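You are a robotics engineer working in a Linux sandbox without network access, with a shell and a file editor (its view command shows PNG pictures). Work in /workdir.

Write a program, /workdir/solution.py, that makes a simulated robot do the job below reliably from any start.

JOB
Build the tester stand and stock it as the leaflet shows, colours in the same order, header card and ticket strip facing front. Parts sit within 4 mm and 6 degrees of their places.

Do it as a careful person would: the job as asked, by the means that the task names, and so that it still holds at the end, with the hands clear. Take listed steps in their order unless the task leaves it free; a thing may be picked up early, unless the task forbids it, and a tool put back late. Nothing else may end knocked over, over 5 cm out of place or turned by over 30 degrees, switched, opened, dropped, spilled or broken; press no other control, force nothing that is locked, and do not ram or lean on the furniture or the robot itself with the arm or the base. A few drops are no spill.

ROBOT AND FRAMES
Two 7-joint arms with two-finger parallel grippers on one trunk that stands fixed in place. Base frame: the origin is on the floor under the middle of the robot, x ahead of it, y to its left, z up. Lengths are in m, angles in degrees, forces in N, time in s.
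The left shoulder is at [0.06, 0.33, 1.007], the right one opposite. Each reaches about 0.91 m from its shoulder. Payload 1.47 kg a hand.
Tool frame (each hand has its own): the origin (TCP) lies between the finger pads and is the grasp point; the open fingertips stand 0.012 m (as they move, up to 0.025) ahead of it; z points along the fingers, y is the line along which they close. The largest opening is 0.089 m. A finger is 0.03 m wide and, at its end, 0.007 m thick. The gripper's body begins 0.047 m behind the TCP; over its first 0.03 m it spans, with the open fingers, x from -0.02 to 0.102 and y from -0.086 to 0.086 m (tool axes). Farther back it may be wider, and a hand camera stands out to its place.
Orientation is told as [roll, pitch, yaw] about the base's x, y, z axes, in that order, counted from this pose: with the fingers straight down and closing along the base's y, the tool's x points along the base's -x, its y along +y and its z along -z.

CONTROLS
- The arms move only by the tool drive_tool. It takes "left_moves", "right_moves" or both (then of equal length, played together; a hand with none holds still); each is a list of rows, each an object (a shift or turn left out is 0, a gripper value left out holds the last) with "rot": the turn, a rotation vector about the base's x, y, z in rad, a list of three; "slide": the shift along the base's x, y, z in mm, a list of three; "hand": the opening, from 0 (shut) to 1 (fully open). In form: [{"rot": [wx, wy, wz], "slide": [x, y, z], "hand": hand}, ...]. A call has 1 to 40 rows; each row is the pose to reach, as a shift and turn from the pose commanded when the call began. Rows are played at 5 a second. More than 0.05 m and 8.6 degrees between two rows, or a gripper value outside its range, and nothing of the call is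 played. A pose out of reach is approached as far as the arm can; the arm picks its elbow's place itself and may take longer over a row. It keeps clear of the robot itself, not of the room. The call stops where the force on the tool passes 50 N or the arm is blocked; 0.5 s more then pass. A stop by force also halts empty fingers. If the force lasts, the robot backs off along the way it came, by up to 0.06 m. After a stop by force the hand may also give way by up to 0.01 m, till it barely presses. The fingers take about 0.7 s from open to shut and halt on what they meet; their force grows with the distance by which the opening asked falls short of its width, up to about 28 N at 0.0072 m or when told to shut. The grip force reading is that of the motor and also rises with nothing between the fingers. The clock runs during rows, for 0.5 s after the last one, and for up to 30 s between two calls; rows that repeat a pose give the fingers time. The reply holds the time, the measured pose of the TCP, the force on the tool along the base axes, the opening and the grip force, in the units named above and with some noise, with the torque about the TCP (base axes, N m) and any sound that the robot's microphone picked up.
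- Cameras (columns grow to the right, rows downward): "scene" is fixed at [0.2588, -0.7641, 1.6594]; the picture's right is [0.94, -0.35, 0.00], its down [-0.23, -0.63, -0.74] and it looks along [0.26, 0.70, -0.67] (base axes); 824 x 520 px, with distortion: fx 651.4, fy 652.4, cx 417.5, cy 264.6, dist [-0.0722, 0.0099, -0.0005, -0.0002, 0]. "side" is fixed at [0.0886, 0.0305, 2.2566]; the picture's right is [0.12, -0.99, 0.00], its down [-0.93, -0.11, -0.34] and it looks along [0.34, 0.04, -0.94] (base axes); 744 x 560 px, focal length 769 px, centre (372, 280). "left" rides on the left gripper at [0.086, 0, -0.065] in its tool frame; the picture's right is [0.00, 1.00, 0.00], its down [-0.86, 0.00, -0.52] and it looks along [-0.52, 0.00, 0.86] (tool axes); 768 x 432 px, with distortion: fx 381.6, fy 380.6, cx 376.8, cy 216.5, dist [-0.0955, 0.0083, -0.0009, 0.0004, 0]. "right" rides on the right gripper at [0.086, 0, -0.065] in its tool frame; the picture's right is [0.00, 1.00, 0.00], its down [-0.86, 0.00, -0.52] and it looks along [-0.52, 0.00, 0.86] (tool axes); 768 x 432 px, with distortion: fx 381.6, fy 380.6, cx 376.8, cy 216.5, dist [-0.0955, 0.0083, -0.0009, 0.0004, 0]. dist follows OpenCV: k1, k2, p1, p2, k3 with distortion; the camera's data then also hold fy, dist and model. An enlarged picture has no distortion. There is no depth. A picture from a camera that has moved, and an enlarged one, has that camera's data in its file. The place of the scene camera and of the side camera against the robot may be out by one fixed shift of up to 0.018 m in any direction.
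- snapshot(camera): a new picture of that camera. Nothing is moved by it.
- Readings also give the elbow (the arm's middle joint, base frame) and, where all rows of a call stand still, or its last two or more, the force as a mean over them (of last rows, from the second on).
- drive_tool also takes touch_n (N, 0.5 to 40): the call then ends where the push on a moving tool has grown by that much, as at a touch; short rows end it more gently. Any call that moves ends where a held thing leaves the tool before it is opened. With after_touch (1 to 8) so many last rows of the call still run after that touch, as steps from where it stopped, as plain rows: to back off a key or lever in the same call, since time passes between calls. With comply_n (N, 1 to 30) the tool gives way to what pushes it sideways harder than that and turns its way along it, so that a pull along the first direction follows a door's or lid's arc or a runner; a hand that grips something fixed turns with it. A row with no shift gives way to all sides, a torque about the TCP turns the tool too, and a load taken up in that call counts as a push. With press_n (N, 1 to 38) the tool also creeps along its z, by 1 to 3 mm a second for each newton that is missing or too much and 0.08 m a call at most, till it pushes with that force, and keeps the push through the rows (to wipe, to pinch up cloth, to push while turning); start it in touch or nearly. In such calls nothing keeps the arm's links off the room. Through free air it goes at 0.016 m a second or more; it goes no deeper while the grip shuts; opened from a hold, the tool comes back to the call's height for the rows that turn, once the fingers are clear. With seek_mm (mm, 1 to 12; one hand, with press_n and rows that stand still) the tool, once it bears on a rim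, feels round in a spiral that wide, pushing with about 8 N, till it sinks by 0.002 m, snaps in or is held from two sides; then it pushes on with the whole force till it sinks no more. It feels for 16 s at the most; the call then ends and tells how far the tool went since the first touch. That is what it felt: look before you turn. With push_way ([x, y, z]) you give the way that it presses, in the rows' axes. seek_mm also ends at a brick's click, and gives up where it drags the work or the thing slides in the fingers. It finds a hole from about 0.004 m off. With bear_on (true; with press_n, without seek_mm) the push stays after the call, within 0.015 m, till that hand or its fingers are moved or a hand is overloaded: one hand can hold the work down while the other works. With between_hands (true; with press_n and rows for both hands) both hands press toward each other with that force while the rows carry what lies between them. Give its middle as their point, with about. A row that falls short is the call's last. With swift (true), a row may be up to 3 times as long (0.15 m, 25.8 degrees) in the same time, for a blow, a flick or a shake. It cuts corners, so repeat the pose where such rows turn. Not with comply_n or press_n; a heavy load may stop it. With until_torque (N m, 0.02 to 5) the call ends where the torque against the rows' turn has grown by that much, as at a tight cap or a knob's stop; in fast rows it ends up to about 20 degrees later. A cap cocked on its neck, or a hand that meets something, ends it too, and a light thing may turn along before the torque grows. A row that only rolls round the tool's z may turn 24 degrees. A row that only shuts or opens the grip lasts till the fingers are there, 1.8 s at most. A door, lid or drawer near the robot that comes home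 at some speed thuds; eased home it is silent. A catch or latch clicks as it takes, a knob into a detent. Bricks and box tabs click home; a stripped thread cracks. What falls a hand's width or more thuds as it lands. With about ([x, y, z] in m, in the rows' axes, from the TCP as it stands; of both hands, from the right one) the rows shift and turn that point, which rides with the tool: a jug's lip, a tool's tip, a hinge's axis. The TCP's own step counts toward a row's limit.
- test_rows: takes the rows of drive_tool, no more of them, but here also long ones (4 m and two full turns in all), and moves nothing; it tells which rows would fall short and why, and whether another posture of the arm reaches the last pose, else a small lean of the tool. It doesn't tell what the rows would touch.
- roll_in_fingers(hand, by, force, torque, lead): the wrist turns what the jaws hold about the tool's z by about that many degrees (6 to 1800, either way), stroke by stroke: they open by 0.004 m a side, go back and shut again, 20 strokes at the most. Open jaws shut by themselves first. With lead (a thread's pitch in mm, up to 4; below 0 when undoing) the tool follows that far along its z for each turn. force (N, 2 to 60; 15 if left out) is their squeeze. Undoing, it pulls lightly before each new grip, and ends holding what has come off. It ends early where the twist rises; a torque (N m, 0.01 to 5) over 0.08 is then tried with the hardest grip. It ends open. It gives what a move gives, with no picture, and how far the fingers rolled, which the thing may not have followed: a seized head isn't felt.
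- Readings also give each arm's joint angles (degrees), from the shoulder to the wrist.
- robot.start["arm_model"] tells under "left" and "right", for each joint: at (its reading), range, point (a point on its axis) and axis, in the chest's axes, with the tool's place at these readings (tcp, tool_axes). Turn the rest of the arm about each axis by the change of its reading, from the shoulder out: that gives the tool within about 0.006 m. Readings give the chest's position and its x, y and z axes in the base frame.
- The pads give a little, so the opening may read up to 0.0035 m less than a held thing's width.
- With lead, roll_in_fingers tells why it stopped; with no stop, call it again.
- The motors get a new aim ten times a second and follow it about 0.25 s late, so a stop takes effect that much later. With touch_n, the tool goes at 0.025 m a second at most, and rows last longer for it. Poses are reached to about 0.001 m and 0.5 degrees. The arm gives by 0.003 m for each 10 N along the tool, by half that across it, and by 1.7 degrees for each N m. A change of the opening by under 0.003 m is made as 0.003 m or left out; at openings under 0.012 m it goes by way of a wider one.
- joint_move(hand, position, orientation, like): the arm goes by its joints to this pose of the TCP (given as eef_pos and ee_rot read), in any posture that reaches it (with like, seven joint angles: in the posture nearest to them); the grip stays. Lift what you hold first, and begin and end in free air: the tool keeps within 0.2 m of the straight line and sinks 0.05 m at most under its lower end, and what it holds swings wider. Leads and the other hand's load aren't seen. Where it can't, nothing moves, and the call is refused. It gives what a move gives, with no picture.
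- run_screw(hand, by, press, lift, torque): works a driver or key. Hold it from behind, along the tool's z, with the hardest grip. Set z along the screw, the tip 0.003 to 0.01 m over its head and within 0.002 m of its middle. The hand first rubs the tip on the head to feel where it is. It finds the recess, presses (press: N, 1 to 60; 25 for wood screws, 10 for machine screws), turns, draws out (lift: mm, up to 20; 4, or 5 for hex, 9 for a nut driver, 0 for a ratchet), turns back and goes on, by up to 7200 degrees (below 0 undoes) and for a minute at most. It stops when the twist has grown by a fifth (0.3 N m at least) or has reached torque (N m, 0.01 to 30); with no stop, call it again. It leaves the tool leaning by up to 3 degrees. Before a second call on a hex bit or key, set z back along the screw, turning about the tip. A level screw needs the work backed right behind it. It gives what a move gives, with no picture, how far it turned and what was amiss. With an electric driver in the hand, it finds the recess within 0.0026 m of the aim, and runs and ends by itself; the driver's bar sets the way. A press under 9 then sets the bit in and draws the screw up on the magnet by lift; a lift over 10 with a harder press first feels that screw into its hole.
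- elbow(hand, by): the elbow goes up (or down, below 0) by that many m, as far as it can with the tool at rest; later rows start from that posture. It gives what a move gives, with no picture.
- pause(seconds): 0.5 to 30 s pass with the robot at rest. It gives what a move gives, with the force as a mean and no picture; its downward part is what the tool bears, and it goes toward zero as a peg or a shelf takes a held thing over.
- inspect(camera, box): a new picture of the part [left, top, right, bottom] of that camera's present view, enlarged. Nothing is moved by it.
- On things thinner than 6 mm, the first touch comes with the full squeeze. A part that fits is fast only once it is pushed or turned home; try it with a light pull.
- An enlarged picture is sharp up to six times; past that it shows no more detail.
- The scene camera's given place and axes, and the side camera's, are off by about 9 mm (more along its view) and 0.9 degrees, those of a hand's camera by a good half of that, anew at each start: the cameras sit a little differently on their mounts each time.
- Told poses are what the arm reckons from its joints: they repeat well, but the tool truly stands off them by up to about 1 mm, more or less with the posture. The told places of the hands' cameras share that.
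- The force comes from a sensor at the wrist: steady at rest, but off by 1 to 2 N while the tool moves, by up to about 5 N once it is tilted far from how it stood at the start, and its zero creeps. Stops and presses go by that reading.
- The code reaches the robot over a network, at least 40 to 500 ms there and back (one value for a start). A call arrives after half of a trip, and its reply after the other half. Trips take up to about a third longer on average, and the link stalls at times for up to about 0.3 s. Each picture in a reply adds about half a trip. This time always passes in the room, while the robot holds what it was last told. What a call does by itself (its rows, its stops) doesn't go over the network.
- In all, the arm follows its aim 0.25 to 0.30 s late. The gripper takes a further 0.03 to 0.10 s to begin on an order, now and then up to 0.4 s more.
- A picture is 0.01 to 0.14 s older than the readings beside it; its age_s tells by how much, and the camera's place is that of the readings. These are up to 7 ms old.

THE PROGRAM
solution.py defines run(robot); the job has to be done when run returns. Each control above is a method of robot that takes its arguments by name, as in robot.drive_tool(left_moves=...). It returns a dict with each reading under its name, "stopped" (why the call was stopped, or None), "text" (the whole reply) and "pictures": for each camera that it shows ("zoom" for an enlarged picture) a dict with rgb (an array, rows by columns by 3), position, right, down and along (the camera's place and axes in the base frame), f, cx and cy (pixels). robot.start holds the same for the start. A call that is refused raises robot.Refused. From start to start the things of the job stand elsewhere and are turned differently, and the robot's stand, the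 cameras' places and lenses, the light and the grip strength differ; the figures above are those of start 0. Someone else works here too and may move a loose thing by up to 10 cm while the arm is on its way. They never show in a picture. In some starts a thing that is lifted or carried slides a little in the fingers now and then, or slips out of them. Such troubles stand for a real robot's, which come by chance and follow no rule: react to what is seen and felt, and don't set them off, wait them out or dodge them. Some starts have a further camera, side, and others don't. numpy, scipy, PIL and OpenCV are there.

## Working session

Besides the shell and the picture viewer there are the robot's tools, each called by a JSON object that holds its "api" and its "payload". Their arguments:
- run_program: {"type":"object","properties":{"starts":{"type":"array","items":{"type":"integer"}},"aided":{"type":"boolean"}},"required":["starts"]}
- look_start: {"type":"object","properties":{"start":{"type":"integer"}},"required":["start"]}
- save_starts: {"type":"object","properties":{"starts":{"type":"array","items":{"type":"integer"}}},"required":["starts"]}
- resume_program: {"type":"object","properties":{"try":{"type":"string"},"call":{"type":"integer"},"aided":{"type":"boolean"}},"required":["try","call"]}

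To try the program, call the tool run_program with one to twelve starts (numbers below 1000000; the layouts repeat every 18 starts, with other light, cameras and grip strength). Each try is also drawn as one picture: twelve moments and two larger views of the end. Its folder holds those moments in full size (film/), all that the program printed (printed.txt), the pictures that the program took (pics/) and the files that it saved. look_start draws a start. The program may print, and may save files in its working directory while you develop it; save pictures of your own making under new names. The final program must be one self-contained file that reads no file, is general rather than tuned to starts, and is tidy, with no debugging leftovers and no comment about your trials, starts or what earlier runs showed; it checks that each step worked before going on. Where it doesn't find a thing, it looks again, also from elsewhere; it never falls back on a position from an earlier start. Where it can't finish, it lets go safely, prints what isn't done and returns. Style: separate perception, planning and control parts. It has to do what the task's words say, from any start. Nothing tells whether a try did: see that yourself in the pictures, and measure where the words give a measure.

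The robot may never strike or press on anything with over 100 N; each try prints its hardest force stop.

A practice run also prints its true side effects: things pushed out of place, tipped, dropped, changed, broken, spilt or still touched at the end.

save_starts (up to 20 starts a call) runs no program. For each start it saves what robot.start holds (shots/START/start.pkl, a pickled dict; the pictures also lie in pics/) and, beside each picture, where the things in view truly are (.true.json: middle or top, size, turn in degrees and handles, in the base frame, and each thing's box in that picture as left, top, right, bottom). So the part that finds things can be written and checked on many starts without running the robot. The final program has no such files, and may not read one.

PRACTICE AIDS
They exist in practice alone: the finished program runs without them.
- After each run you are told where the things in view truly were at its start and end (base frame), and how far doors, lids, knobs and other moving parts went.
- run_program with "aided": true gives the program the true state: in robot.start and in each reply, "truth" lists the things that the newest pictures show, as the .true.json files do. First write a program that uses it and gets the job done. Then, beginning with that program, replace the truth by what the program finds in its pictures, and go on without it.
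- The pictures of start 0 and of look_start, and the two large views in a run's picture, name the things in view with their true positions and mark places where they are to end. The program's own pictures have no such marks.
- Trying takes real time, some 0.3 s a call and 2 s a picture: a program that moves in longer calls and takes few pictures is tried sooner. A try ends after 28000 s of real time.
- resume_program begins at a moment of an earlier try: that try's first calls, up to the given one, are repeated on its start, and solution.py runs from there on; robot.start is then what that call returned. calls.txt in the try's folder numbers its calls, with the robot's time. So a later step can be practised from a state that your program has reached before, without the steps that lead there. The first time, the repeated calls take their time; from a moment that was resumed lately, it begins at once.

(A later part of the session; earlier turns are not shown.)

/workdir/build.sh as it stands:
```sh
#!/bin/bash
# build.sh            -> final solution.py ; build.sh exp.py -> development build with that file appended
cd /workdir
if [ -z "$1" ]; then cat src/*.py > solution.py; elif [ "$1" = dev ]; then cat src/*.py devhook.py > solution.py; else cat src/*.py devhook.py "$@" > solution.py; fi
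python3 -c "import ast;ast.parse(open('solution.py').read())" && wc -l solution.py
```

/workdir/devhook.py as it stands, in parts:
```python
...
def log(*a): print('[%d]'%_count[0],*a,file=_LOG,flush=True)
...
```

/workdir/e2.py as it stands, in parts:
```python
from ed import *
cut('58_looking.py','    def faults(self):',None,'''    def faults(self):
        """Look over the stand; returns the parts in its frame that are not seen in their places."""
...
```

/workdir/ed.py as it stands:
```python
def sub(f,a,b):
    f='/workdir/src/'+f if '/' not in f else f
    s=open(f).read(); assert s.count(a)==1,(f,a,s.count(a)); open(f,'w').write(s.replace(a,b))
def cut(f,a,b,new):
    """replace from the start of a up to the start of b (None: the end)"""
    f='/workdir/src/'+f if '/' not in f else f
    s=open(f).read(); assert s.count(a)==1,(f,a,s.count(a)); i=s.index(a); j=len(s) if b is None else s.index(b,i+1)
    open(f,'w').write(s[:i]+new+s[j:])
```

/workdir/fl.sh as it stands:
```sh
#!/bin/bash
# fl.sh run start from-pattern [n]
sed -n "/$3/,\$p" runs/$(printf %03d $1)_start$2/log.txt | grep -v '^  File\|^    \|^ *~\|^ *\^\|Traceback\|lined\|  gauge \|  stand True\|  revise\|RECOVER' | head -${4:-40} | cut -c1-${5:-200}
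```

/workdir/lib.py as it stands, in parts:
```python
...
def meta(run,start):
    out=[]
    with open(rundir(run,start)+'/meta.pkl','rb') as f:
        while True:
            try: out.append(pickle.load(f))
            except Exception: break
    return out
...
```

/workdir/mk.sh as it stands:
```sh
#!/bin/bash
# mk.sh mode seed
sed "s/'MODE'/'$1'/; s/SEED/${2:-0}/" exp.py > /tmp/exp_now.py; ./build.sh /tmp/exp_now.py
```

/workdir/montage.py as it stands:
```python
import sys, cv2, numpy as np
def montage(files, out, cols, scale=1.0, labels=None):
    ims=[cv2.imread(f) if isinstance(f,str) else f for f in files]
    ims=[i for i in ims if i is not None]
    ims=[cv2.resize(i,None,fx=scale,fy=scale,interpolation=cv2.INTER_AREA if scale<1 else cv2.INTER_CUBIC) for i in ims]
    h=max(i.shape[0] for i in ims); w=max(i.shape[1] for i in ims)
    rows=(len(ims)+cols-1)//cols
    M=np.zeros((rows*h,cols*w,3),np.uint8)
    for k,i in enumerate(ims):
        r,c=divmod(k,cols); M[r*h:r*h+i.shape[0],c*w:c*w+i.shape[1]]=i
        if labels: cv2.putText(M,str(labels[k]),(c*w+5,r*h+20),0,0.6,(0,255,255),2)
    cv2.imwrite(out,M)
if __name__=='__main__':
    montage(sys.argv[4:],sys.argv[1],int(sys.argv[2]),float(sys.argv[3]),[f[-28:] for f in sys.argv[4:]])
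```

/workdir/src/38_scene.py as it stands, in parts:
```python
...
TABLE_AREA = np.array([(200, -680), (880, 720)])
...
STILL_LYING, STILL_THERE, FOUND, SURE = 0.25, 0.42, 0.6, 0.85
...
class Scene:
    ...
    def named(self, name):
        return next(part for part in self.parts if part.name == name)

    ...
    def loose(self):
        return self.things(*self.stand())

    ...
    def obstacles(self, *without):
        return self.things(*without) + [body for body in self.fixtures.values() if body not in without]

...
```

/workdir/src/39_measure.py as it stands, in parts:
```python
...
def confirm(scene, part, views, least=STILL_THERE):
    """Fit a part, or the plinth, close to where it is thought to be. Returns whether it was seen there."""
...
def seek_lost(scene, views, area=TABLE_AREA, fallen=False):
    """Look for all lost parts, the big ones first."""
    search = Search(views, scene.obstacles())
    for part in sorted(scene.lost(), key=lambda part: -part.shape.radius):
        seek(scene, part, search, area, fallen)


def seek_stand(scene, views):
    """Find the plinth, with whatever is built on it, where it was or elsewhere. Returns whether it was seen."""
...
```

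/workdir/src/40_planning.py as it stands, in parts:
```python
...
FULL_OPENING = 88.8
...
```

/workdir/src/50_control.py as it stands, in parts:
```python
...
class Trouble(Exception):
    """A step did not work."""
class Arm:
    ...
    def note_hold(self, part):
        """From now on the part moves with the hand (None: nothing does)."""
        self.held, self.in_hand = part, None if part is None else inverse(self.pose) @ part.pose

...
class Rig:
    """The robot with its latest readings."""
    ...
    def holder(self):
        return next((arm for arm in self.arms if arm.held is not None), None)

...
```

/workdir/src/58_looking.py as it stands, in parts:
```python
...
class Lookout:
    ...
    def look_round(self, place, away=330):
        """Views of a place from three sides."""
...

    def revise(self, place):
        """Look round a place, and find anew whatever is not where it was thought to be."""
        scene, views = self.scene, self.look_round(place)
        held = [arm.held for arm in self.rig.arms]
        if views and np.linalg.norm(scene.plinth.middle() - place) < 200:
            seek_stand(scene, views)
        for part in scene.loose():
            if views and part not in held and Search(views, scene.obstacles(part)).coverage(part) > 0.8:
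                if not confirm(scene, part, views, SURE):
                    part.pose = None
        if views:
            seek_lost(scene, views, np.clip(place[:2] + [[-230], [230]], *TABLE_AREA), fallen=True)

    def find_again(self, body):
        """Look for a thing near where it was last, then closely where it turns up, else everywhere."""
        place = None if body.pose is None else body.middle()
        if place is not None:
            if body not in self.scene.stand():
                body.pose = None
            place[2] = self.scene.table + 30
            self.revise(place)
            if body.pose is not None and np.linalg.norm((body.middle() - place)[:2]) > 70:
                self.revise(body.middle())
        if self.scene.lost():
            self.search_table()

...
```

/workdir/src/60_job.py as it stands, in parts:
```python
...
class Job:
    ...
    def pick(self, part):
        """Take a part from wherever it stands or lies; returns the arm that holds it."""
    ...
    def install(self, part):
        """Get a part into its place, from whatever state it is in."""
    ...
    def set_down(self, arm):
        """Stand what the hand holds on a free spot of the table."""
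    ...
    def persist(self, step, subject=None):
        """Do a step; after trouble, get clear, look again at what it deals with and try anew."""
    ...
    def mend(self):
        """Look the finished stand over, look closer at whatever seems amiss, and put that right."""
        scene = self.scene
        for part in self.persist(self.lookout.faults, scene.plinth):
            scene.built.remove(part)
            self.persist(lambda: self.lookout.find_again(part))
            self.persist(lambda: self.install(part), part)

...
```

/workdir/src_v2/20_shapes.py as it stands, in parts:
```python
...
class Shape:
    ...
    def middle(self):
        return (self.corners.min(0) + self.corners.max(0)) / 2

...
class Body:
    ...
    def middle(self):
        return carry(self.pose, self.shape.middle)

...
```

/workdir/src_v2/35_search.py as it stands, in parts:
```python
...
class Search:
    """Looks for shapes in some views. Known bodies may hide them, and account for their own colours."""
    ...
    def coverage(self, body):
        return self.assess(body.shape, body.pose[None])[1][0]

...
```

```bash
cd /workdir && for s in 49; do sed -n '/SEAT riser/,/settled riser/p' runs/023_start$s/log.txt | cut -c1-150; done; for r in runs/023_start*; do sed -n '/SEAT riser/,/settled riser/p' $r/log.txt | grep -A1 -B1 touch | head -3| cut -c1-130; done; ./fl.sh 23 49 'PICK high shelf' 22 170
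```

```text
[50] SEAT riser left w34.1 hand [-0.5 0.0 40.4|-0.0 179.8 -0.0]
[53]   gauge* riser off [0.8 -0.4 32.0|0.3 -0.3 -0.0] share 0.74/0.94 dh [-0.2 -0.6 1.1|0.2 0.1 0.1] ds 0.3 T[-1.4 1.1 0.6] t0 w34.1
[57]   gauge riser off [0.3 0.1 8.5|-0.2 0.2 -0.1] share 0.94/0.96 dh [0.3 0.5 -0.2|-0.1 0.0 -0.1] ds 0.8 T[-1.1 1.5 0.1] t0 w34.1
[58]   lined [0.3 -0.1 7.2|-0.2 0.2 -0.1]
[59]   touch left short by [ 0.4  -0.63  6.  ] [0.1, 0.3, 0.5]
[62]   gauge riser off [-0.1 -0.4 9.0|-0.2 0.2 -0.1] share 0.88/0.97 dh [-0.0 0.0 -0.2|-0.0 -0.1 0.0] ds 0.1 T[-0.5 0.9 0.6] t0 w34.1
[67]   lined [-1.1 -0.1 7.0|-0.1 -0.0 0.0]
[68]   touch left short by [0.56 0.16 2.74] [0.1, 0.4, 0.6]
[71]   gauge* riser off [-1.6 -0.1 9.5|-0.1 2.0 0.1] share 0.86/0.97 dh [-0.6 -0.1 0.1|-0.1 1.6 0.1] ds 0.3 T[-0.5 1.1 0.0] t2 w34.1
[75]   lined [0.5 0.3 7.2|0.0 0.3 -0.0]
[76]   touch left short by [0.41 0.13 2.77] [0.0, 0.4, 1.0]
[79]   gauge riser off [1.5 0.0 8.9|0.0 -2.3 -0.2] share 0.55/0.98 dh [1.1 -0.0 -0.0|-0.0 -2.0 -0.1] ds 0.3 T[-0.4 1.0 -0.6] t2 w34.1
[84]   lined [-0.2 0.9 7.2|-0.1 -0.2 0.0]
[85]   touch left short by [ 1.01 -0.26  5.6 ] [0.1, 0.3, 0.6]
[88]   gauge* riser off [-0.2 1.1 10.2|0.2 -0.0 0.1] share 0.73/0.97 dh [-0.0 -0.7 0.7|0.1 0.2 0.1] ds 0.4 T[-0.8 0.8 0.7] t0 w34.1
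[90]   lined [0.6 -0.5 7.1|0.1 -0.0 0.1]
[91]   touch left short by [0.17 0.27 3.06] [0.2, 0.1, 0.8]
[94]   gauge riser off [1.3 0.1 9.5|0.1 -2.3 0.1] share 0.90/0.97 dh [0.4 0.7 -0.4|-0.0 -1.7 -0.2] ds 0.7 T[0.0 1.1 0.0] t2 w34.1
[99]   lined [-0.3 0.1 6.6|0.0 -0.3 0.2]
[104]   settled riser True m1.34 off [0.2 0.2 0.0|0.6 -0.1 0.1] home True T[-0.7 0.6 0.6] t0
[62]   lined [0.3 0.0 7.0|-0.1 0.0 0.2]
[63]   touch left short by [ 0.19 -0.24  2.93] [-0.1, -0.3, 0.6]
[66]   gauge riser off [1.1 0.3 9.6|-0.1 -2.3 0.1] share 0.87/0.98 dh [0.8 -0.0 -0.1|-0.0 -1.7 0.0] ds 0.1 T[-0.3 0.8 0.4] t2 w34.
[60]   lined [-0.4 -0.1 7.3|-0.1 0.0 0.1]
[61]   touch left short by [-0.1   0.07  5.66] [0.0, 0.5, -0.4]
[64]   gauge riser off [-0.0 0.7 9.1|-0.1 0.0 -0.0] share 0.83/0.98 dh [0.3 0.2 -0.0|-0.0 0.0 -0.0] ds 0.4 T[0.3 0.6 1.4] t1 w34.0
[62]   lined [0.4 -0.3 7.5|-0.1 -0.1 0.0]
[63]   touch left short by [-0.06 -0.27  5.03] [0.0, 0.1, -0.9]
[66]   gauge riser off [0.5 0.2 10.0|0.1 -0.9 -0.2] share 0.89/0.94 dh [0.7 -0.1 -0.0|-0.1 -1.0 -0.0] ds 0.2 T[-0.5 1.2 0.8] t1 w3
[62]   lined [-0.5 0.2 7.5|0.4 0.1 -0.1]
[63]   touch left short by [ 0.16 -0.18  0.62] [0.2, 0.0, -0.1]
[67]   settled riser True m1.32 off [0.3 1.0 0.0|0.9 -0.1 -0.2] home True T[-0.3 -0.4 1.0] t0
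[58]   lined [0.3 -0.1 7.2|-0.2 0.2 -0.1]
[59]   touch left short by [ 0.4  -0.63  6.  ] [0.1, 0.3, 0.5]
[62]   gauge riser off [-0.1 -0.4 9.0|-0.2 0.2 -0.1] share 0.88/0.97 dh [-0.0 0.0 -0.2|-0.0 -0.1 0.0] ds 0.1 T[-0.5 0.9 0.6] t0 w3
[181] PICK high shelf [648.9 452.7 761.6] t 341.3
[184]   confirm high shelf True m1.03 [0.1 1.2 -0.9|-0.1 0.1 -0.1] T[-0.9 0.6 0.7] t0
[188]   confirm high shelf True m0.81 [0.4 0.2 -0.6|0.1 -0.2 0.0] T[-0.7 0.2 0.1] t0
[190] SEAT high shelf left w41.5 hand [0.2 0.0 15.6|0.0 179.9 0.0]
[191]    >> stopped in row 5 (left hand): the held thing left the tool; the commanded pose is now the measured one
[191] !! TROUBLE the high shelf slipped out of the fingers
[200]   confirm ticket strip False m0.82 [0.0 -0.0 0.0|-0.0 -0.0 -0.0] T[-1.5 0.2 0.2] t0
[200]   seek high shelf ['1.28', '1.28'] [660. 452. 763.] tilt 0 yaw 90 T[-0.2 -0.2 0.3] t0
[200]   seek ticket strip ['-inf', '-inf', '0.29'] None 
[200]   search_table ['ticket strip']
[224]   seek ticket strip ['0.93', '0.89', '0.81'] [ 575. -125.  760.] tilt 0 yaw 90 T[-1.4 0.3 -0.3] t0
[230] PICK high shelf [659.8 451.8 760.3] t 441.6
[234]   confirm high shelf True m1.15 [-0.3 -0.1 -0.1|0.0 0.1 0.1] T[-0.3 0.1 0.2] t0
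[238]   confirm high shelf True m0.78 [0.2 0.0 -0.2|0.1 -0.0 -0.0] T[-0.3 -0.0 -0.1] t0
[240] SEAT high shelf left w41.5 hand [-0.1 -0.0 15.4|0.0 -179.9 -0.0]
[243]   gauge* high shelf off [0.3 -1.1 65.6|-0.4 -0.2 0.1] share 0.88/0.91 dh [-0.4 -0.6 1.0|-0.2 -0.0 0.1] ds 0.3 T[-1.0 1.0 0.6] t0 w41.5
[255]   settled high shelf True m1.05 off [-0.1 0.4 0.0|0.8 -0.1 0.3] home True T[-0.9 0.6 0.1] t0
[255] PICK purple bottle [ 592.2 -225.1  745.5] t 487.5
[258]   confirm purple bottle True m0.85 [0.2 0.6 -0.1|0.1 -0.3 -0.0] 
[262]   confirm purple bottle True m0.82 [0.2 -0.2 -0.2|0.0 -0.3 -0.0] 
[264] SEAT purple bottle right w19.7 hand [-0.4 0.0 94.1|0.0 179.7 0.0]
[267]   gauge* purple bottle off [-0.6 -0.0 97.1|0.2 -0.0 0.2] share 0.81/0.87 dh [-0.7 -0.1 -0.8|0.2 0.2 -0.0] ds 0.4  w19.7
```

```bash
cd /workdir && cat > t28.py <<'E'
from lib import *
import re
for f in sorted(glob.glob('runs/*/log.txt')):
    L=open(f).read().split('\n')
    for i,l in enumerate(L):
        m=re.match(r'\[(\d+)\]    >> stopped in row (\d+) \((\w+) hand\): the held thing left',l)
        if m:
            n,row,side=int(m[1]),int(m[2]),m[3]; d=f.split('/')[1]; run,st=int(d[:3]),int(d.split('start')[1])
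            try: M={r['n']:r for r in meta(run,st)}
            except Exception: print(d,l); continue
            print(d,n,row,L[i+1][:70])
            for k in range(n-3,n+1):
                if k in M: print('    ',k,M[k]['control'],M[k]['readings']['t'],np.array(M[k]['readings'][side+'_eef_pos'])*1000,M[k]['readings'][side+'_width'])
E
python3 t28.py
```

```text
018_start2 130 5 [130] !! TROUBLE the left arm was stopped: stopped in row 5 (left hand
     127 drive_tool 299.3 [584.2 243.7 782.6] 0.0559
     128 drive_tool 301.1 [584.2 243.6 782.8] 0.0422
     129 drive_tool 303.2 [583.9 243.7 809. ] 0.0422
     130 drive_tool 305.0 [557.9 203.1 899. ] 0.0
019_start3 142 6 [142] !! TROUBLE the low shelf slipped out of the fingers
     139 drive_tool 258.3 [590.7 346.1 784.8] 0.0556
     140 snapshot 258.3 [590.7 346.1 784.8] 0.0556
     141 drive_tool 260.3 [590.4 346.  784.2] 0.042
     142 drive_tool 261.9 [590.2 345.8 810.6] 0.0252
020_start2 153 6 [153] !! TROUBLE the low shelf slipped out of the fingers
     150 drive_tool 317.3 [586.1 244.1 778.6] 0.0562
     151 snapshot 317.3 [586.1 244.1 778.6] 0.0562
     152 drive_tool 319.8 [585.7 244.2 778.7] 0.0422
     153 drive_tool 321.6 [586.3 244.6 805. ] 0.0008
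021_start7 251 4 [251] !! TROUBLE the yellow bottle slipped out of the fingers
     248 snapshot 431.4 [ 696.  -128.   842.7] 0.0336
     249 drive_tool 433.1 [ 696.  -128.   842.7] 0.0196
     250 drive_tool 435.0 [ 695.3 -128.1  868.9] 0.0196
     251 drive_tool 436.7 [641.  -83.7 953.6] 0.0
023_start46 422 4 [422] !! TROUBLE the ticket strip slipped out of the fingers
     419 snapshot 779.8 [ 624.6 -325.8  787.3] 0.0176
     420 drive_tool 781.6 [ 624.3 -326.   787.4] 0.0041
     421 drive_tool 783.6 [ 623.1 -325.9  812.6] 0.0041
     422 drive_tool 785.5 [ 602.3 -303.1  933.5] 0.0
023_start49 191 5 [191] !! TROUBLE the high shelf slipped out of the fingers
     188 snapshot 354.4 [650.  451.9 775.4] 0.0564
     189 drive_tool 356.2 [650.1 452.  775.7] 0.0415
     190 drive_tool 358.3 [650.1 452.9 801.4] 0.0415
     191 drive_tool 360.3 [622.3 407.7 906.4] 0.0
```

```bash
cd /workdir && cat > e3.py <<'E'
from ed import *
cut('58_looking.py','    def revise(self, place):','    def find_again(','''    def revise(self, place):
        """Look round a place, and find anew whatever is not where it was thought to be."""
        scene, views = self.scene, self.look_round(place)
        if not views:
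            return
        if np.linalg.norm(scene.plinth.middle() - place) < 200:
            seek_stand(scene, views)
        held = [arm.held for arm in self.rig.arms]
        for part in scene.loose():
            near = part not in held and np.abs(part.middle() - place).max() < 190
            if near and Search(views, scene.obstacles(part)).coverage(part) > 0.8 and not confirm(scene, part, views, SURE):
                part.pose = None
        seek_lost(scene, views, np.clip(place[:2] + [[-230], [230]], *TABLE_AREA), fallen=True)

''')
E
python3 e3.py && cat > exp.py <<'E'


# experiment: let chosen parts fall once early in the carry, to practise the rescue
_MODE='MODE'
_drop={}
_call2=Rig.call
def _dropping_call(self,control,**kw):
    arm=_drop.get('arm')
    if arm is not None and control=='drive_tool' and arm.side+'_moves' in kw and arm.held is not None:
        k=_drop.pop('row'); _drop.pop('arm'); rows=kw[arm.side+'_moves'][:k+3]; name=arm.held.name
        rows=[dict(r,**({'hand':min(1,(arm.opening+10)/FULL_OPENING)} if i>=k else {})) for i,r in enumerate(rows)]
        arm.note_hold(None); _call2(self,control,**{arm.side+'_moves':rows}); arm.aim=arm.pose
        log('DROPPED',name,'row',k)
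        raise Trouble('dropped on purpose')
    return _call2(self,control,**kw)
Rig.call=_dropping_call
def _build(self):
    scene=self.scene; seed=int(abs(self.rig.readings['left_eef_pos'][0]*1e4+self.rig.readings['right_eef_pos'][1]*1e5))+SEED
    rng=np.random.default_rng(seed); pick=self.pick; seen=set()
    def dropping(part):
        arm=pick(part)
        if part.name not in seen and rng.random()<(0.35 if part.shape.barrels else 0.7): _drop.update(arm=arm,row=int(rng.integers(1,3)))
        seen.add(part.name)
        return arm
    self.pick=dropping
    self.persist(self.lookout.survey); self.persist(self.bring_plinth, scene.plinth)
    for part in scene.parts:
        name=part.name
        if any(scene.named(n) not in scene.built for n,_ in part.anchors) or 'bottle' in name and scene.named('riser') not in scene.built: continue
        try: self.persist(lambda:self.install(part),part)
        except Trouble:
            log('GAVE UP',name)
            if self.rig.holder(): self.persist(lambda:self.set_down(self.rig.holder()))
        if name=='riser': self.persist(self.draw_tray)
    self.mend()
Job.build=_build
E
./mk.sh all 0
```

```text
2454 solution.py
```

{"api": "run_program", "payload": {"starts": [0,1,4,6,8,10,13,15], "aided": true}}

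```text
start 0: the program ran to its end; ended at 1659 s after 810 calls; force stops 0; side effects: none; picture: runs/024_start0/film.png
truly, at the start (base frame, m): stand plinth middle [0.645, 0.16, 0.749], turned 31.0 degrees; stand side middle [0.744, 0.507, 0.8], turned -91.0 degrees; stand side middle [0.742, 0.375, 0.8], turned -91.0 degrees; riser block middle [0.551, 0.443, 0.76], turned -91.0 degrees; small-hole shelf middle [0.617, 0.442, 0.763], turned -91.0 degrees; large-hole shelf middle [0.689, 0.442, 0.763], turned -91.0 degrees; header card middle [0.781, 0.441, 0.784], turned -91.0 degrees; ticket strip middle [0.576, -0.125, 0.76], turned -90.0 degrees; red tester bottle middle [0.579, -0.289, 0.783], turned -32.0 degrees; red lip balm middle [0.634, -0.077, 0.78], turned -90.0 degrees; yellow tester bottle middle [0.696, -0.029, 0.789], turned -90.0 degrees; yellow lip balm middle [0.604, -0.242, 0.778], turned 13.0 degrees; green tester bottle middle [0.696, -0.221, 0.789], turned -90.0 degrees; green lip balm middle [0.634, -0.029, 0.78], turned -90.0 degrees; blue tester bottle middle [0.696, -0.077, 0.789], turned -90.0 degrees; blue lip balm middle [0.682, -0.283, 0.774], turned 51.0 degrees
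truly, at the end (base frame, m): stand plinth middle [0.4, 0.086, 0.749], turned -90.0 degrees; stand side middle [0.406, 0.188, 0.802], turned 1.0 degrees; stand side middle [0.408, -0.016, 0.802], turned 1.0 degrees; riser block middle [0.423, 0.086, 0.768], turned -90.0 degrees; small-hole shelf middle [0.376, 0.086, 0.787], turned -90.0 degrees; large-hole shelf middle [0.423, 0.087, 0.821], turned -90.0 degrees; header card middle [0.456, 0.086, 0.866], turned -90.0 degrees; ticket strip middle [0.341, 0.086, 0.764], turned -90.0 degrees; red tester bottle middle [0.422, 0.158, 0.828], turned 11.0 degrees; red lip balm middle [0.374, 0.158, 0.792], turned 100.0 degrees; yellow tester bottle middle [0.768, -0.045, 0.753], turned 154.0 degrees; yellow lip balm middle [0.376, 0.122, 0.792], turned 57.0 degrees; green tester bottle middle [0.852, -0.147, 0.753], turned 45.0 degrees; green lip balm middle [0.375, 0.086, 0.792], turned 24.0 degrees; blue tester bottle middle [0.818, -0.067, 0.753], turned -153.0 degrees; blue lip balm middle [0.375, 0.05, 0.792], turned 102.0 degrees
Trouble: dropped on purpose.
Trouble: dropped on purpose.
Trouble: dropped on purpose.
Trouble: dropped on purpose.
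Trouble: no hand can get at the blue bottle.
Trouble: no hand can get at the blue bottle.
Trouble: no hand can get at the blue bottle.
Trouble: no hand can get at the blue bottle.
Trouble: no hand can get at the blue bottle.
Trouble: dropped on purpose.
Trouble: no hand can get at the green bottle.
Trouble: no hand can get at the green bottle.
Trouble: no hand can get at the green bottle.
Trouble: no hand can get at the green bottle.
Trouble: no hand can get at the green bottle.
Trouble: dropped on purpose.
Trouble: no hand can get at the yellow bottle.
Trouble: no hand can get at the yellow bottle.
Trouble: no hand can get at the yellow bottle.
Trouble: no hand can get at the yellow bottle.
Trouble: no hand can get at the yellow bottle.
Trouble: dropped on purpose.
Trouble: dropped on purpose.
Trouble: dropped on purpose.
Trouble: the left arm fell short.
Trouble: the right arm fell short.
Trouble: no hand can get at the ticket strip.
Not done: blue bottle, green bottle, yellow bottle.

start 1: the program ran to its end; ended at 687 s after 313 calls; force stops 0; side effects: none; picture: runs/024_start1/film.png
truly, at the start (base frame, m): stand plinth middle [0.61, 0.063, 0.749], turned -76.0 degrees; stand side middle [0.732, 0.418, 0.8], turned -90.0 degrees; stand side middle [0.732, 0.286, 0.8], turned -90.0 degrees; riser block middle [0.54, 0.352, 0.76], turned -90.0 degrees; small-hole shelf middle [0.606, 0.352, 0.763], turned -90.0 degrees; large-hole shelf middle [0.678, 0.352, 0.763], turned -90.0 degrees; header card middle [0.769, 0.352, 0.784], turned -90.0 degrees; ticket strip middle [0.57, -0.219, 0.76], turned -89.0 degrees; red tester bottle middle [0.573, -0.306, 0.787], turned -89.0 degrees; red lip balm middle [0.627, -0.17, 0.78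], turned -89.0 degrees; yellow tester bottle middle [0.689, -0.121, 0.789], turned -89.0 degrees; yellow lip balm middle [0.562, -0.383, 0.774], turned 73.0 degrees; green tester bottle middle [0.691, -0.313, 0.789], turned -89.0 degrees; green lip balm middle [0.627, -0.122, 0.78], turned -89.0 degrees; blue tester bottle middle [0.689, -0.169, 0.789], turned -89.0 degrees; blue lip balm middle [0.577, -0.115, 0.778], turned -22.0 degrees
truly, at the end (base frame, m): stand plinth middle [0.4, 0.051, 0.749], turned -90.0 degrees; stand side middle [0.686, 0.42, 0.774], turned -90.0 degrees; stand side middle [0.406, 0.153, 0.802], turned 0.0 degrees; riser block middle [0.422, 0.05, 0.768], turned -90.0 degrees; small-hole shelf middle [0.609, 0.353, 0.763], turned -90.0 degrees; large-hole shelf middle [0.681, 0.353, 0.763], turned -90.0 degrees; header card middle [0.771, 0.353, 0.784], turned -90.0 degrees; ticket strip middle [0.552, -0.219, 0.753], turned -88.0 degrees; red tester bottle middle [0.57, -0.305, 0.787], turned -87.0 degrees; red lip balm middle [0.624, -0.169, 0.78], turned -89.0 degrees; yellow tester bottle middle [0.685, -0.119, 0.789], turned -89.0 degrees; yellow lip balm middle [0.562, -0.383, 0.774], turned 73.0 degrees; green tester bottle middle [0.689, -0.311, 0.789], turned -89.0 degrees; green lip balm middle [0.622, -0.121, 0.78], turned -88.0 degrees; blue tester bottle middle [0.685, -0.167, 0.789], turned -89.0 degrees; blue lip balm middle [0.571, -0.114, 0.778], turned -21.0 degrees
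Trouble: dropped on purpose.
Trouble: no hand can get at the right side.
Trouble: no hand can get at the right side.
Trouble: no hand can get at the right side.
Trouble: no hand can get at the right side.
Trouble: no hand can get at the right side.
Trouble: dropped on purpose.
Trouble: dropped on purpose.
Trouble: the ticket strip slipped out of the fingers.
Trouble: the ticket strip slipped out of the fingers.
Trouble: the hand met something at the ticket strip.
Trouble: the ticket strip slipped out of the fingers.
Trouble: the hand met something at the ticket strip.
Not done: right side, low shelf, high shelf, purple bottle, blue bottle, green bottle, yellow bottle, red bottle, purple balm, blue balm, green balm, yellow balm, red balm, ticket strip, header card.

start 4: the program ran to its end; ended at 614 s after 278 calls; force stops 0; side effects: none; picture: runs/024_start4/film.png
truly, at the start (base frame, m): stand plinth middle [0.616, 0.059, 0.749], turned -2.0 degrees; stand side middle [0.732, 0.418, 0.8], turned -90.0 degrees; stand side middle [0.732, 0.286, 0.8], turned -90.0 degrees; riser block middle [0.415, 0.393, 0.756], turned 114.0 degrees; small-hole shelf middle [0.606, 0.352, 0.763], turned -90.0 degrees; large-hole shelf middle [0.678, 0.352, 0.763], turned -90.0 degrees; header card middle [0.769, 0.352, 0.784], turned -90.0 degrees; ticket strip middle [0.576, -0.225, 0.76], turned -90.0 degrees; red tester bottle middle [0.696, -0.273, 0.789], turned -90.0 degrees; red lip balm middle [0.582, -0.13, 0.778], turned -69.0 degrees; yellow tester bottle middle [0.696, -0.129, 0.789], turned -90.0 degrees; yellow lip balm middle [0.561, -0.341, 0.778], turned -46.0 degrees; green tester bottle middle [0.696, -0.321, 0.789], turned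 -90.0 degrees; green lip balm middle [0.634, -0.129, 0.78], turned -90.0 degrees; blue tester bottle middle [0.696, -0.177, 0.789], turned -90.0 degrees; blue lip balm middle [0.712, -0.385, 0.774], turned 52.0 degrees
truly, at the end (base frame, m): stand plinth middle [0.4, 0.048, 0.749], turned -89.0 degrees; stand side middle [0.74, 0.42, 0.8], turned -90.0 degrees; stand side middle [0.404, 0.149, 0.802], turned 1.0 degrees; riser block middle [0.422, 0.048, 0.768], turned 91.0 degrees; small-hole shelf middle [0.607, 0.353, 0.763], turned -90.0 degrees; large-hole shelf middle [0.679, 0.353, 0.763], turned -90.0 degrees; header card middle [0.769, 0.353, 0.784], turned -90.0 degrees; ticket strip middle [0.341, 0.047, 0.764], turned -89.0 degrees; red tester bottle middle [0.696, -0.273, 0.789], turned -90.0 degrees; red lip balm middle [0.582, -0.13, 0.778], turned -69.0 degrees; yellow tester bottle middle [0.696, -0.129, 0.789], turned -90.0 degrees; yellow lip balm middle [0.561, -0.341, 0.778], turned -46.0 degrees; green tester bottle middle [0.696, -0.321, 0.789], turned -90.0 degrees; green lip balm middle [0.634, -0.129, 0.78], turned -90.0 degrees; blue tester bottle middle [0.696, -0.177, 0.789], turned -90.0 degrees; blue lip balm middle [0.712, -0.385, 0.774], turned 52.0 degrees
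Trouble: dropped on purpose.
Trouble: the hand met something at the right side.
Trouble: the hand met something at the right side.
Trouble: the hand met something at the right side.
Trouble: the hand met something at the right side.
Trouble: the hand met something at the right side.
Trouble: dropped on purpose.
Trouble: dropped on purpose.
Not done: right side, low shelf, high shelf, purple bottle, blue bottle, green bottle, yellow bottle, red bottle, purple balm, blue balm, green balm, yellow balm, red balm, header card.

start 6: the program ran to its end; ended at 622 s after 269 calls; force stops 0; side effects: none; picture: runs/024_start6/film.png
truly, at the start (base frame, m): stand plinth middle [0.571, 0.157, 0.749], turned -147.0 degrees; stand side middle [0.732, 0.518, 0.8], turned -90.0 degrees; stand side middle [0.732, 0.386, 0.8], turned -90.0 degrees; riser block middle [0.54, 0.452, 0.76], turned -90.0 degrees; small-hole shelf middle [0.606, 0.452, 0.763], turned -90.0 degrees; large-hole shelf middle [0.678, 0.452, 0.763], turned -90.0 degrees; header card middle [0.769, 0.452, 0.784], turned -90.0 degrees; ticket strip middle [0.576, -0.125, 0.76], turned -90.0 degrees; red tester bottle middle [0.696, -0.173, 0.789], turned -90.0 degrees; red lip balm middle [0.561, -0.238, 0.778], turned 7.0 degrees; yellow tester bottle middle [0.696, -0.029, 0.789], turned -90.0 degrees; yellow lip balm middle [0.634, -0.221, 0.78], turned -90.0 degrees; green tester bottle middle [0.696, -0.125, 0.789], turned -141.0 degrees; green lip balm middle [0.634, -0.029, 0.78], turned -90.0 degrees; blue tester bottle middle [0.696, -0.077, 0.789], turned -90.0 degrees; blue lip balm middle [0.66, -0.284, 0.774], turned 162.0 degrees
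truly, at the end (base frame, m): stand plinth middle [0.399, 0.09, 0.749], turned -91.0 degrees; stand side middle [0.689, 0.519, 0.771], turned -90.0 degrees; stand side middle [0.404, -0.013, 0.802], turned -1.0 degrees; riser block middle [0.422, 0.089, 0.768], turned -91.0 degrees; small-hole shelf middle [0.607, 0.452, 0.763], turned -90.0 degrees; large-hole shelf middle [0.678, 0.452, 0.763], turned -90.0 degrees; header card middle [0.77, 0.452, 0.784], turned -90.0 degrees; ticket strip middle [0.34, 0.09, 0.764], turned -91.0 degrees; red tester bottle middle [0.696, -0.173, 0.789], turned -90.0 degrees; red lip balm middle [0.561, -0.238, 0.778], turned 7.0 degrees; yellow tester bottle middle [0.696, -0.029, 0.789], turned -90.0 degrees; yellow lip balm middle [0.634, -0.221, 0.78], turned -90.0 degrees; green tester bottle middle [0.695, -0.126, 0.789], turned -141.0 degrees; green lip balm middle [0.634, -0.029, 0.78], turned -90.0 degrees; blue tester bottle middle [0.696, -0.077, 0.789], turned -90.0 degrees; blue lip balm middle [0.66, -0.284, 0.774], turned 162.0 degrees
Trouble: dropped on purpose.
Trouble: dropped on purpose.
Trouble: no hand can get at the left side.
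Trouble: no hand can get at the left side.
Trouble: no hand can get at the left side.
Trouble: no hand can get at the left side.
Trouble: no hand can get at the left side.
Trouble: dropped on purpose.
Not done: left side, low shelf, high shelf, purple bottle, blue bottle, green bottle, yellow bottle, red bottle, purple balm, blue balm, green balm, yellow balm, red balm, header card.

start 8: the program ran to its end; ended at 645 s after 267 calls; force stops 0; side effects: none; picture: runs/024_start8/film.png
truly, at the start (base frame, m): stand plinth middle [0.557, 0.072, 0.749], turned 147.0 degrees; stand side middle [0.732, 0.418, 0.8], turned -90.0 degrees; stand side middle [0.732, 0.286, 0.8], turned -90.0 degrees; riser block middle [0.54, 0.352, 0.76], turned -90.0 degrees; small-hole shelf middle [0.606, 0.352, 0.763], turned -90.0 degrees; large-hole shelf middle [0.678, 0.352, 0.763], turned -90.0 degrees; header card middle [0.769, 0.352, 0.784], turned -90.0 degrees; ticket strip middle [0.575, -0.21, 0.76], turned -92.0 degrees; red tester bottle middle [0.692, -0.263, 0.789], turned -92.0 degrees; red lip balm middle [0.625, -0.383, 0.774], turned 52.0 degrees; yellow tester bottle middle [0.699, -0.119, 0.789], turned -92.0 degrees; yellow lip balm middle [0.563, -0.377, 0.774], turned -1.0 degrees; green tester bottle middle [0.69, -0.311, 0.789], turned -92.0 degrees; green lip balm middle [0.586, -0.125, 0.778], turned 157.0 degrees; blue tester bottle middle [0.697, -0.167, 0.789], turned -92.0 degrees; blue lip balm middle [0.63, -0.261, 0.78], turned -77.0 degrees
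truly, at the end (base frame, m): stand plinth middle [0.399, 0.049, 0.749], turned -92.0 degrees; stand side middle [0.403, -0.053, 0.802], turned -1.0 degrees; stand side middle [0.685, 0.286, 0.773], turned -90.0 degrees; riser block middle [0.422, 0.048, 0.768], turned -92.0 degrees; small-hole shelf middle [0.606, 0.352, 0.763], turned -90.0 degrees; large-hole shelf middle [0.678, 0.353, 0.763], turned -90.0 degrees; header card middle [0.768, 0.353, 0.784], turned -90.0 degrees; ticket strip middle [0.34, 0.051, 0.764], turned -92.0 degrees; red tester bottle middle [0.692, -0.263, 0.789], turned -92.0 degrees; red lip balm middle [0.625, -0.383, 0.774], turned 52.0 degrees; yellow tester bottle middle [0.698, -0.119, 0.789], turned -92.0 degrees; yellow lip balm middle [0.563, -0.377, 0.774], turned -1.0 degrees; green tester bottle middle [0.69, -0.311, 0.789], turned -92.0 degrees; green lip balm middle [0.586, -0.125, 0.778], turned 157.0 degrees; blue tester bottle middle [0.696, -0.167, 0.789], turned -92.0 degrees; blue lip balm middle [0.63, -0.261, 0.78], turned -77.0 degrees
Trouble: dropped on purpose.
Trouble: dropped on purpose.
Trouble: dropped on purpose.
Trouble: no hand can get at the left side.
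Trouble: no hand can get at the left side.
Trouble: no hand can get at the left side.
Trouble: no hand can get at the left side.
Trouble: no hand can get at the left side.
Trouble: dropped on purpose.
Not done: left side, low shelf, high shelf, purple bottle, blue bottle, green bottle, yellow bottle, red bottle, purple balm, blue balm, green balm, yellow balm, red balm, header card.

start 10: the program ran to its end; ended at 1547 s after 747 calls; force stops 0; side effects: none; picture: runs/024_start10/film.png
truly, at the start (base frame, m): stand plinth middle [0.609, -0.047, 0.749], turned -34.0 degrees; stand side middle [0.79, 0.31, 0.8], turned -91.0 degrees; stand side middle [0.787, 0.178, 0.8], turned -91.0 degrees; riser block middle [0.597, 0.249, 0.76], turned -91.0 degrees; small-hole shelf middle [0.663, 0.247, 0.763], turned -91.0 degrees; large-hole shelf middle [0.734, 0.246, 0.763], turned -91.0 degrees; header card middle [0.826, 0.243, 0.784], turned -91.0 degrees; ticket strip middle [0.626, -0.325, 0.76], turned -90.0 degrees; red tester bottle middle [0.746, -0.373, 0.789], turned -90.0 degrees; red lip balm middle [0.684, -0.277, 0.78], turned -90.0 degrees; yellow tester bottle middle [0.746, -0.229, 0.789], turned -90.0 degrees; yellow lip balm middle [0.691, -0.47, 0.774], turned 124.0 degrees; green tester bottle middle [0.746, -0.421, 0.789], turned -90.0 degrees; green lip balm middle [0.684, -0.229, 0.78], turned -90.0 degrees; blue tester bottle middle [0.746, -0.277, 0.789], turned -90.0 degrees; blue lip balm middle [0.64, -0.222, 0.778], turned 66.0 degrees
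truly, at the end (base frame, m): stand plinth middle [0.43, -0.041, 0.749], turned -89.0 degrees; stand side middle [0.434, 0.061, 0.802], turned 1.0 degrees; stand side middle [0.437, -0.143, 0.802], turned 1.0 degrees; riser block middle [0.452, -0.042, 0.768], turned -89.0 degrees; small-hole shelf middle [0.404, -0.042, 0.787], turned -89.0 degrees; large-hole shelf middle [0.452, -0.041, 0.821], turned -89.0 degrees; header card middle [0.485, -0.041, 0.866], turned -89.0 degrees; ticket strip middle [0.626, -0.327, 0.753], turned -91.0 degrees; red tester bottle middle [0.451, 0.031, 0.828], turned -48.0 degrees; red lip balm middle [0.403, 0.031, 0.792], turned -55.0 degrees; yellow tester bottle middle [0.452, -0.006, 0.828], turned -54.0 degrees; yellow lip balm middle [0.404, -0.006, 0.792], turned 177.0 degrees; green tester bottle middle [0.453, -0.041, 0.828], turned -61.0 degrees; green lip balm middle [0.404, -0.042, 0.792], turned -55.0 degrees; blue tester bottle middle [0.453, -0.078, 0.828], turned 87.0 degrees; blue lip balm middle [0.405, -0.078, 0.792], turned -102.0 degrees
Trouble: dropped on purpose.
Trouble: dropped on purpose.
Trouble: dropped on purpose.
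Trouble: dropped on purpose.
Trouble: dropped on purpose.
Trouble: dropped on purpose.
Trouble: no hand can get at the blue bottle.
Trouble: dropped on purpose.
Trouble: dropped on purpose.
Trouble: dropped on purpose.
Trouble: the ticket strip was missed.
Trouble: no hand can get at the ticket strip.
Trouble: the ticket strip slipped out of the fingers.
Trouble: the print on the ticket strip could not be made out.
Trouble: the ticket strip slipped out of the fingers.
Not done: ticket strip.

start 13: the program ran to its end; ended at 956 s after 506 calls; force stops 0; side effects: none; picture: runs/024_start13/film.png
truly, at the start (base frame, m): stand plinth middle [0.608, 0.168, 0.749], turned -93.0 degrees; stand side middle [0.732, 0.518, 0.8], turned -90.0 degrees; stand side middle [0.732, 0.386, 0.8], turned -90.0 degrees; riser block middle [0.425, 0.46, 0.756], turned -104.0 degrees; small-hole shelf middle [0.606, 0.452, 0.763], turned -90.0 degrees; large-hole shelf middle [0.678, 0.452, 0.763], turned -90.0 degrees; header card middle [0.769, 0.452, 0.784], turned -90.0 degrees; ticket strip middle [0.576, -0.125, 0.76], turned -90.0 degrees; red tester bottle middle [0.696, -0.173, 0.789], turned -90.0 degrees; red lip balm middle [0.634, -0.077, 0.78], turned -90.0 degrees; yellow tester bottle middle [0.696, -0.029, 0.789], turned -90.0 degrees; yellow lip balm middle [0.708, -0.287, 0.774], turned 167.0 degrees; green tester bottle middle [0.696, -0.221, 0.789], turned -90.0 degrees; green lip balm middle [0.634, -0.029, 0.78], turned -90.0 degrees; blue tester bottle middle [0.696, -0.077, 0.789], turned -90.0 degrees; blue lip balm middle [0.625, -0.284, 0.774], turned -132.0 degrees
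truly, at the end (base frame, m): stand plinth middle [0.4, 0.096, 0.749], turned -90.0 degrees; stand side middle [0.405, -0.006, 0.802], turned 0.0 degrees; stand side middle [0.739, 0.396, 0.8], turned -90.0 degrees; riser block middle [0.422, 0.095, 0.769], turned -90.0 degrees; small-hole shelf middle [0.607, 0.453, 0.763], turned -90.0 degrees; large-hole shelf middle [0.678, 0.453, 0.763], turned -90.0 degrees; header card middle [0.767, 0.453, 0.784], turned -90.0 degrees; ticket strip middle [0.325, -0.12, 0.756], turned -45.0 degrees; red tester bottle middle [0.698, -0.172, 0.789], turned -90.0 degrees; red lip balm middle [0.636, -0.077, 0.78], turned -90.0 degrees; yellow tester bottle middle [0.698, -0.028, 0.789], turned -90.0 degrees; yellow lip balm middle [0.708, -0.287, 0.774], turned 167.0 degrees; green tester bottle middle [0.698, -0.221, 0.789], turned -90.0 degrees; green lip balm middle [0.636, -0.029, 0.78], turned -90.0 degrees; blue tester bottle middle [0.698, -0.076, 0.789], turned -90.0 degrees; blue lip balm middle [0.625, -0.284, 0.774], turned -132.0 degrees
Trouble: dropped on purpose.
Trouble: dropped on purpose.
Trouble: no hand can get at the right side.
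Trouble: no hand can get at the left side.
Trouble: no hand can get at the left side.
Trouble: no hand can get at the left side.
Trouble: no hand can get at the left side.
Trouble: no hand can get at the left side.
Trouble: no hand can get at the left side.
Trouble: dropped on purpose.
Trouble: the ticket strip did not go in.
Trouble: the ticket strip did not go in.
Trouble: the ticket strip did not go in.
Trouble: the ticket strip did not go in.
Trouble: the ticket strip did not go in.
Not done: left side, low shelf, high shelf, purple bottle, blue bottle, green bottle, yellow bottle, red bottle, purple balm, blue balm, green balm, yellow balm, red balm, ticket strip, header card.

start 15: the program ran to its end; ended at 556 s after 235 calls; force stops 0; side effects: none; picture: runs/024_start15/film.png
truly, at the start (base frame, m): stand plinth middle [0.618, 0.034, 0.749], turned 177.0 degrees; stand side middle [0.732, 0.418, 0.8], turned -90.0 degrees; stand side middle [0.732, 0.286, 0.8], turned -90.0 degrees; riser block middle [0.54, 0.352, 0.76], turned -90.0 degrees; small-hole shelf middle [0.606, 0.352, 0.763], turned -90.0 degrees; large-hole shelf middle [0.678, 0.352, 0.763], turned -90.0 degrees; header card middle [0.769, 0.352, 0.784], turned -90.0 degrees; ticket strip middle [0.576, -0.225, 0.76], turned -90.0 degrees; red tester bottle middle [0.715, -0.388, 0.783], turned -167.0 degrees; red lip balm middle [0.559, -0.315, 0.778], turned 168.0 degrees; yellow tester bottle middle [0.696, -0.129, 0.789], turned -90.0 degrees; yellow lip balm middle [0.673, -0.392, 0.774], turned -53.0 degrees; green tester bottle middle [0.696, -0.321, 0.789], turned -90.0 degrees; green lip balm middle [0.602, -0.127, 0.778], turned -102.0 degrees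; blue tester bottle middle [0.696, -0.177, 0.789], turned -90.0 degrees; blue lip balm middle [0.634, -0.225, 0.78], turned -90.0 degrees
truly, at the end (base frame, m): stand plinth middle [0.4, 0.048, 0.749], turned -91.0 degrees; stand side middle [0.684, 0.418, 0.774], turned -90.0 degrees; stand side middle [0.407, 0.15, 0.802], turned -1.0 degrees; riser block middle [0.421, 0.047, 0.768], turned -91.0 degrees; small-hole shelf middle [0.606, 0.351, 0.763], turned -91.0 degrees; large-hole shelf middle [0.678, 0.351, 0.763], turned -91.0 degrees; header card middle [0.768, 0.35, 0.784], turned -91.0 degrees; ticket strip middle [0.338, 0.049, 0.764], turned -91.0 degrees; red tester bottle middle [0.715, -0.388, 0.783], turned -167.0 degrees; red lip balm middle [0.556, -0.315, 0.778], turned 168.0 degrees; yellow tester bottle middle [0.692, -0.129, 0.789], turned -90.0 degrees; yellow lip balm middle [0.673, -0.392, 0.774], turned -53.0 degrees; green tester bottle middle [0.692, -0.321, 0.789], turned -90.0 degrees; green lip balm middle [0.598, -0.127, 0.778], turned -102.0 degrees; blue tester bottle middle [0.692, -0.177, 0.789], turned -90.0 degrees; blue lip balm middle [0.63, -0.225, 0.78], turned -90.0 degrees
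Trouble: dropped on purpose.
Trouble: dropped on purpose.
Trouble: no hand can get at the right side.
Trouble: no hand can get at the right side.
Trouble: no hand can get at the right side.
Trouble: no hand can get at the right side.
Trouble: no hand can get at the right side.
Trouble: dropped on purpose.
Not done: right side, low shelf, high shelf, purple bottle, blue bottle, green bottle, yellow bottle, red bottle, purple balm, blue balm, green balm, yellow balm, red balm, header card.
```

```bash
cd /workdir && ./fl.sh 24 1 'DROPPED right side' 9 170; echo; ./fl.sh 24 4 'DROPPED right side' 16 170; echo; ./fl.sh 24 13 'DROPPED right side' 26 170; cat t26.py
```

```text
[104] DROPPED right side row 1
[104] !! TROUBLE dropped on purpose
[112]   confirm high shelf False m0.82 [0.0 0.0 0.0|-0.0 -0.0 -0.0] T[-1.7 -0.8 -0.9] t0
[112]   seek high shelf ['0.83', '0.83', '0.69'] [662. 351. 764.] tilt 0 yaw 90 T[0.9 -0.6 1.2] t0
[112]   seek right side ['0.57', '0.93', '1.22'] [667. 419. 776.] tilt 71 yaw 179 T[0.9 -1.0 1.1] t72
[112] PICK right side [719.9 418.7 758. ] t 205.1
[112] !! TROUBLE no hand can get at the right side
[119]   confirm high shelf False m0.82 [-0.0 0.0 0.0|-0.0 -0.0 -0.0] T[0.9 -0.6 1.2] t0
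[119]   seek high shelf ['0.82', '0.82', '0.82'] [661. 351. 764.] tilt 0 yaw 90 T[0.3 -0.7 0.7] t0

[84] DROPPED right side row 1
[84] !! TROUBLE dropped on purpose
[93]   seek right side ['0.65', '0.67', '0.99'] [721. 419. 800.] tilt 8 yaw 180 T[-0.0 -0.2 0.4] t8
[93] PICK right side [713.1 418.9 745. ] t 201.1
[96]   confirm right side True m1.04 [-0.4 -0.2 0.0|-0.1 0.2 0.0] T[0.3 -0.1 0.4] t8
[98]   touch left short by [-2.65 -0.87 22.8 ] [0.0, 0.5, 1.7]
[98] !! TROUBLE the hand met something at the right side
[108]   seek right side ['0.62', '0.63', '0.97'] [721. 419. 800.] tilt 8 yaw 180 T[-0.2 0.1 0.2] t8
[108] PICK right side [712.9 419.4 744.8] t 240.4
[111]   confirm right side True m1.04 [-0.2 0.1 0.0|-0.1 0.1 -0.1] T[-0.1 -0.1 0.2] t8
[113]   touch left short by [-3.91 -0.97 23.01] [-0.1, 0.0, 0.2]
[113] !! TROUBLE the hand met something at the right side
[123]   seek right side ['0.66', '0.64', '0.99'] [721. 419. 800.] tilt 8 yaw 180 T[-0.0 -0.2 -0.2] t8
[123] PICK right side [713.  419.  744.4] t 279.6
[126]   confirm right side True m1.05 [-0.5 0.1 0.1|-0.2 0.1 -0.1] T[0.3 -0.5 -0.2] t8
[128]   touch left short by [-3.36 -0.7  23.42] [0.0, 0.0, 1.1]

[100] DROPPED right side row 2
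[100] !! TROUBLE dropped on purpose
[109]   confirm left side False m0.78 [-0.0 0.0 0.0|-0.0 -0.0 -0.0] T[-2.6 1.3 1.4] t0
[109]   seek right side ['0.77', '0.78', '0.95'] [711. 398. 799.] tilt 8 yaw -180 T[-0.7 1.5 -0.7] t8
[109]   seek left side ['0.78', '0.79', '0.79'] [704. 520. 800.] tilt 0 yaw -180 T[-0.7 2.2 -0.3] t0
[109] PICK right side [703.2 397.6 743.9] t 239.6
[109] !! TROUBLE no hand can get at the right side
[116]   confirm left side False m0.81 [0.0 0.0 0.0|-0.0 0.0 -0.0] T[-0.7 2.2 -0.3] t0
[116]   seek right side ['0.81', '0.81', '0.95'] [704. 520. 799.] tilt 0 yaw -180 T[-1.0 1.9 -0.8] t0
[116]   seek left side ['0.69', '0.69', '0.97'] [711. 397. 799.] tilt 8 yaw -180 T[-0.9 1.0 -1.3] t8
[123] PICK right side [703.7 519.3 743. ] t 283.4
[126]   confirm right side True m1.04 [-0.4 -0.0 0.0|-0.0 0.1 0.1] T[-0.6 1.3 -0.9] t0
[130]   confirm right side True m0.96 [-0.4 -0.2 0.0|-0.0 0.1 0.1] T[-0.3 1.5 -0.9] t0
[132] SEAT right side left w5.9 hand [13.6 0.0 74.7|127.3 -127.3 -0.0]
[136]   gauge* right side off [0.6 0.2 66.2|-0.2 -0.1 0.2] share 0.77/0.91 dh [0.1 0.6 2.0|-0.3 -0.1 0.0] ds 0.9 T[1.1 1.4 0.5] t0 w5.9
[146]   settled right side True m1.13 off [0.0 -0.1 0.0|-0.1 0.0 -0.0] home True T[0.8 0.5 0.4] t0
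[146] PICK left side [702.9 396.9 743.1] t 323.9
[146] !! TROUBLE no hand can get at the left side
[155]   seek left side ['0.70', '0.71', '0.97'] [711. 397. 799.] tilt 8 yaw -180 T[-0.9 1.1 -0.9] t8
[155] PICK left side [702.9 397.2 743.7] t 349.1
[155] !! TROUBLE no hand can get at the left side
[162]   seek left side ['0.68', '0.70', '0.97'] [711. 397. 799.] tilt 8 yaw 180 T[-1.1 0.8 -1.3] t8
[162] PICK left side [702.7 396.9 743.3] t 370.7
[162] !! TROUBLE no hand can get at the left side
[169]   seek left side ['0.71', '0.71', '0.97'] [711. 397. 799.] tilt 8 yaw -180 T[-1.1 0.7 -1.3] t8
[169] PICK left side [702.9 396.8 743.2] t 392.0
from lib import *
import sys
ims=[];lab=[]
for a in sys.argv[2:]:
    st,n,name=a.split(':'); st=int(st); n=int(n); run=int(sys.argv[1]); M=meta(run,st)
    n=max(r['n'] for r in M if 'k' in r and r['n']<=n)
    v=view_at(run,st,n,M); sc=scene_at([r for r in M if r['n']>n][0]); p=sc.named(name.replace('_',' '))
    if p.pose is None: p.pose=scene_at(v.rec).named(p.name).pose
    c=v.project(p.middle()[None])[0]; r=max(60,1.5*p.shape.radius*v.scale_at(p.middle()))
    c=np.clip(c,20,v.size-20); lo=np.clip(c-r*np.array([1.3,1]),0,v.size); hi=np.clip(c+r*np.array([1.3,1]),0,v.size); s=min(500/(hi[0]-lo[0]),400/(hi[1]-lo[1]))
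    ims.append(overlay(v,[p],s=s,box=(*lo,*hi),gain=1.4)); lab.append(a)
montage(ims,'view/a.png',3,1.0,lab)
```

```bash
cd /workdir && python3 t26.py 24 1:110:right_side 1:108:right_side 4:91:right_side 4:96:right_side 4:93:right_side 13:153:left_side && ls runs/024_start1/film
```

```text
Traceback (most recent call last):
  File "/workdir/t26.py", line 9, in <module>
    c=v.project(p.middle()[None])[0]; r=max(60,1.5*p.shape.radius*v.scale_at(p.middle()))
                ~~~~~~~~^^
  File "/workdir/src/20_shapes.py", line 181, in middle
    return carry(self.pose, self.shape.middle)
  File "/workdir/src/10_geometry.py", line 37, in carry
    return np.asarray(points, float) @ pose[:3, :3].T + pose[:3, 3]
                                       ~~~~^^^^^^^^
TypeError: 'NoneType' object is not subscriptable
```

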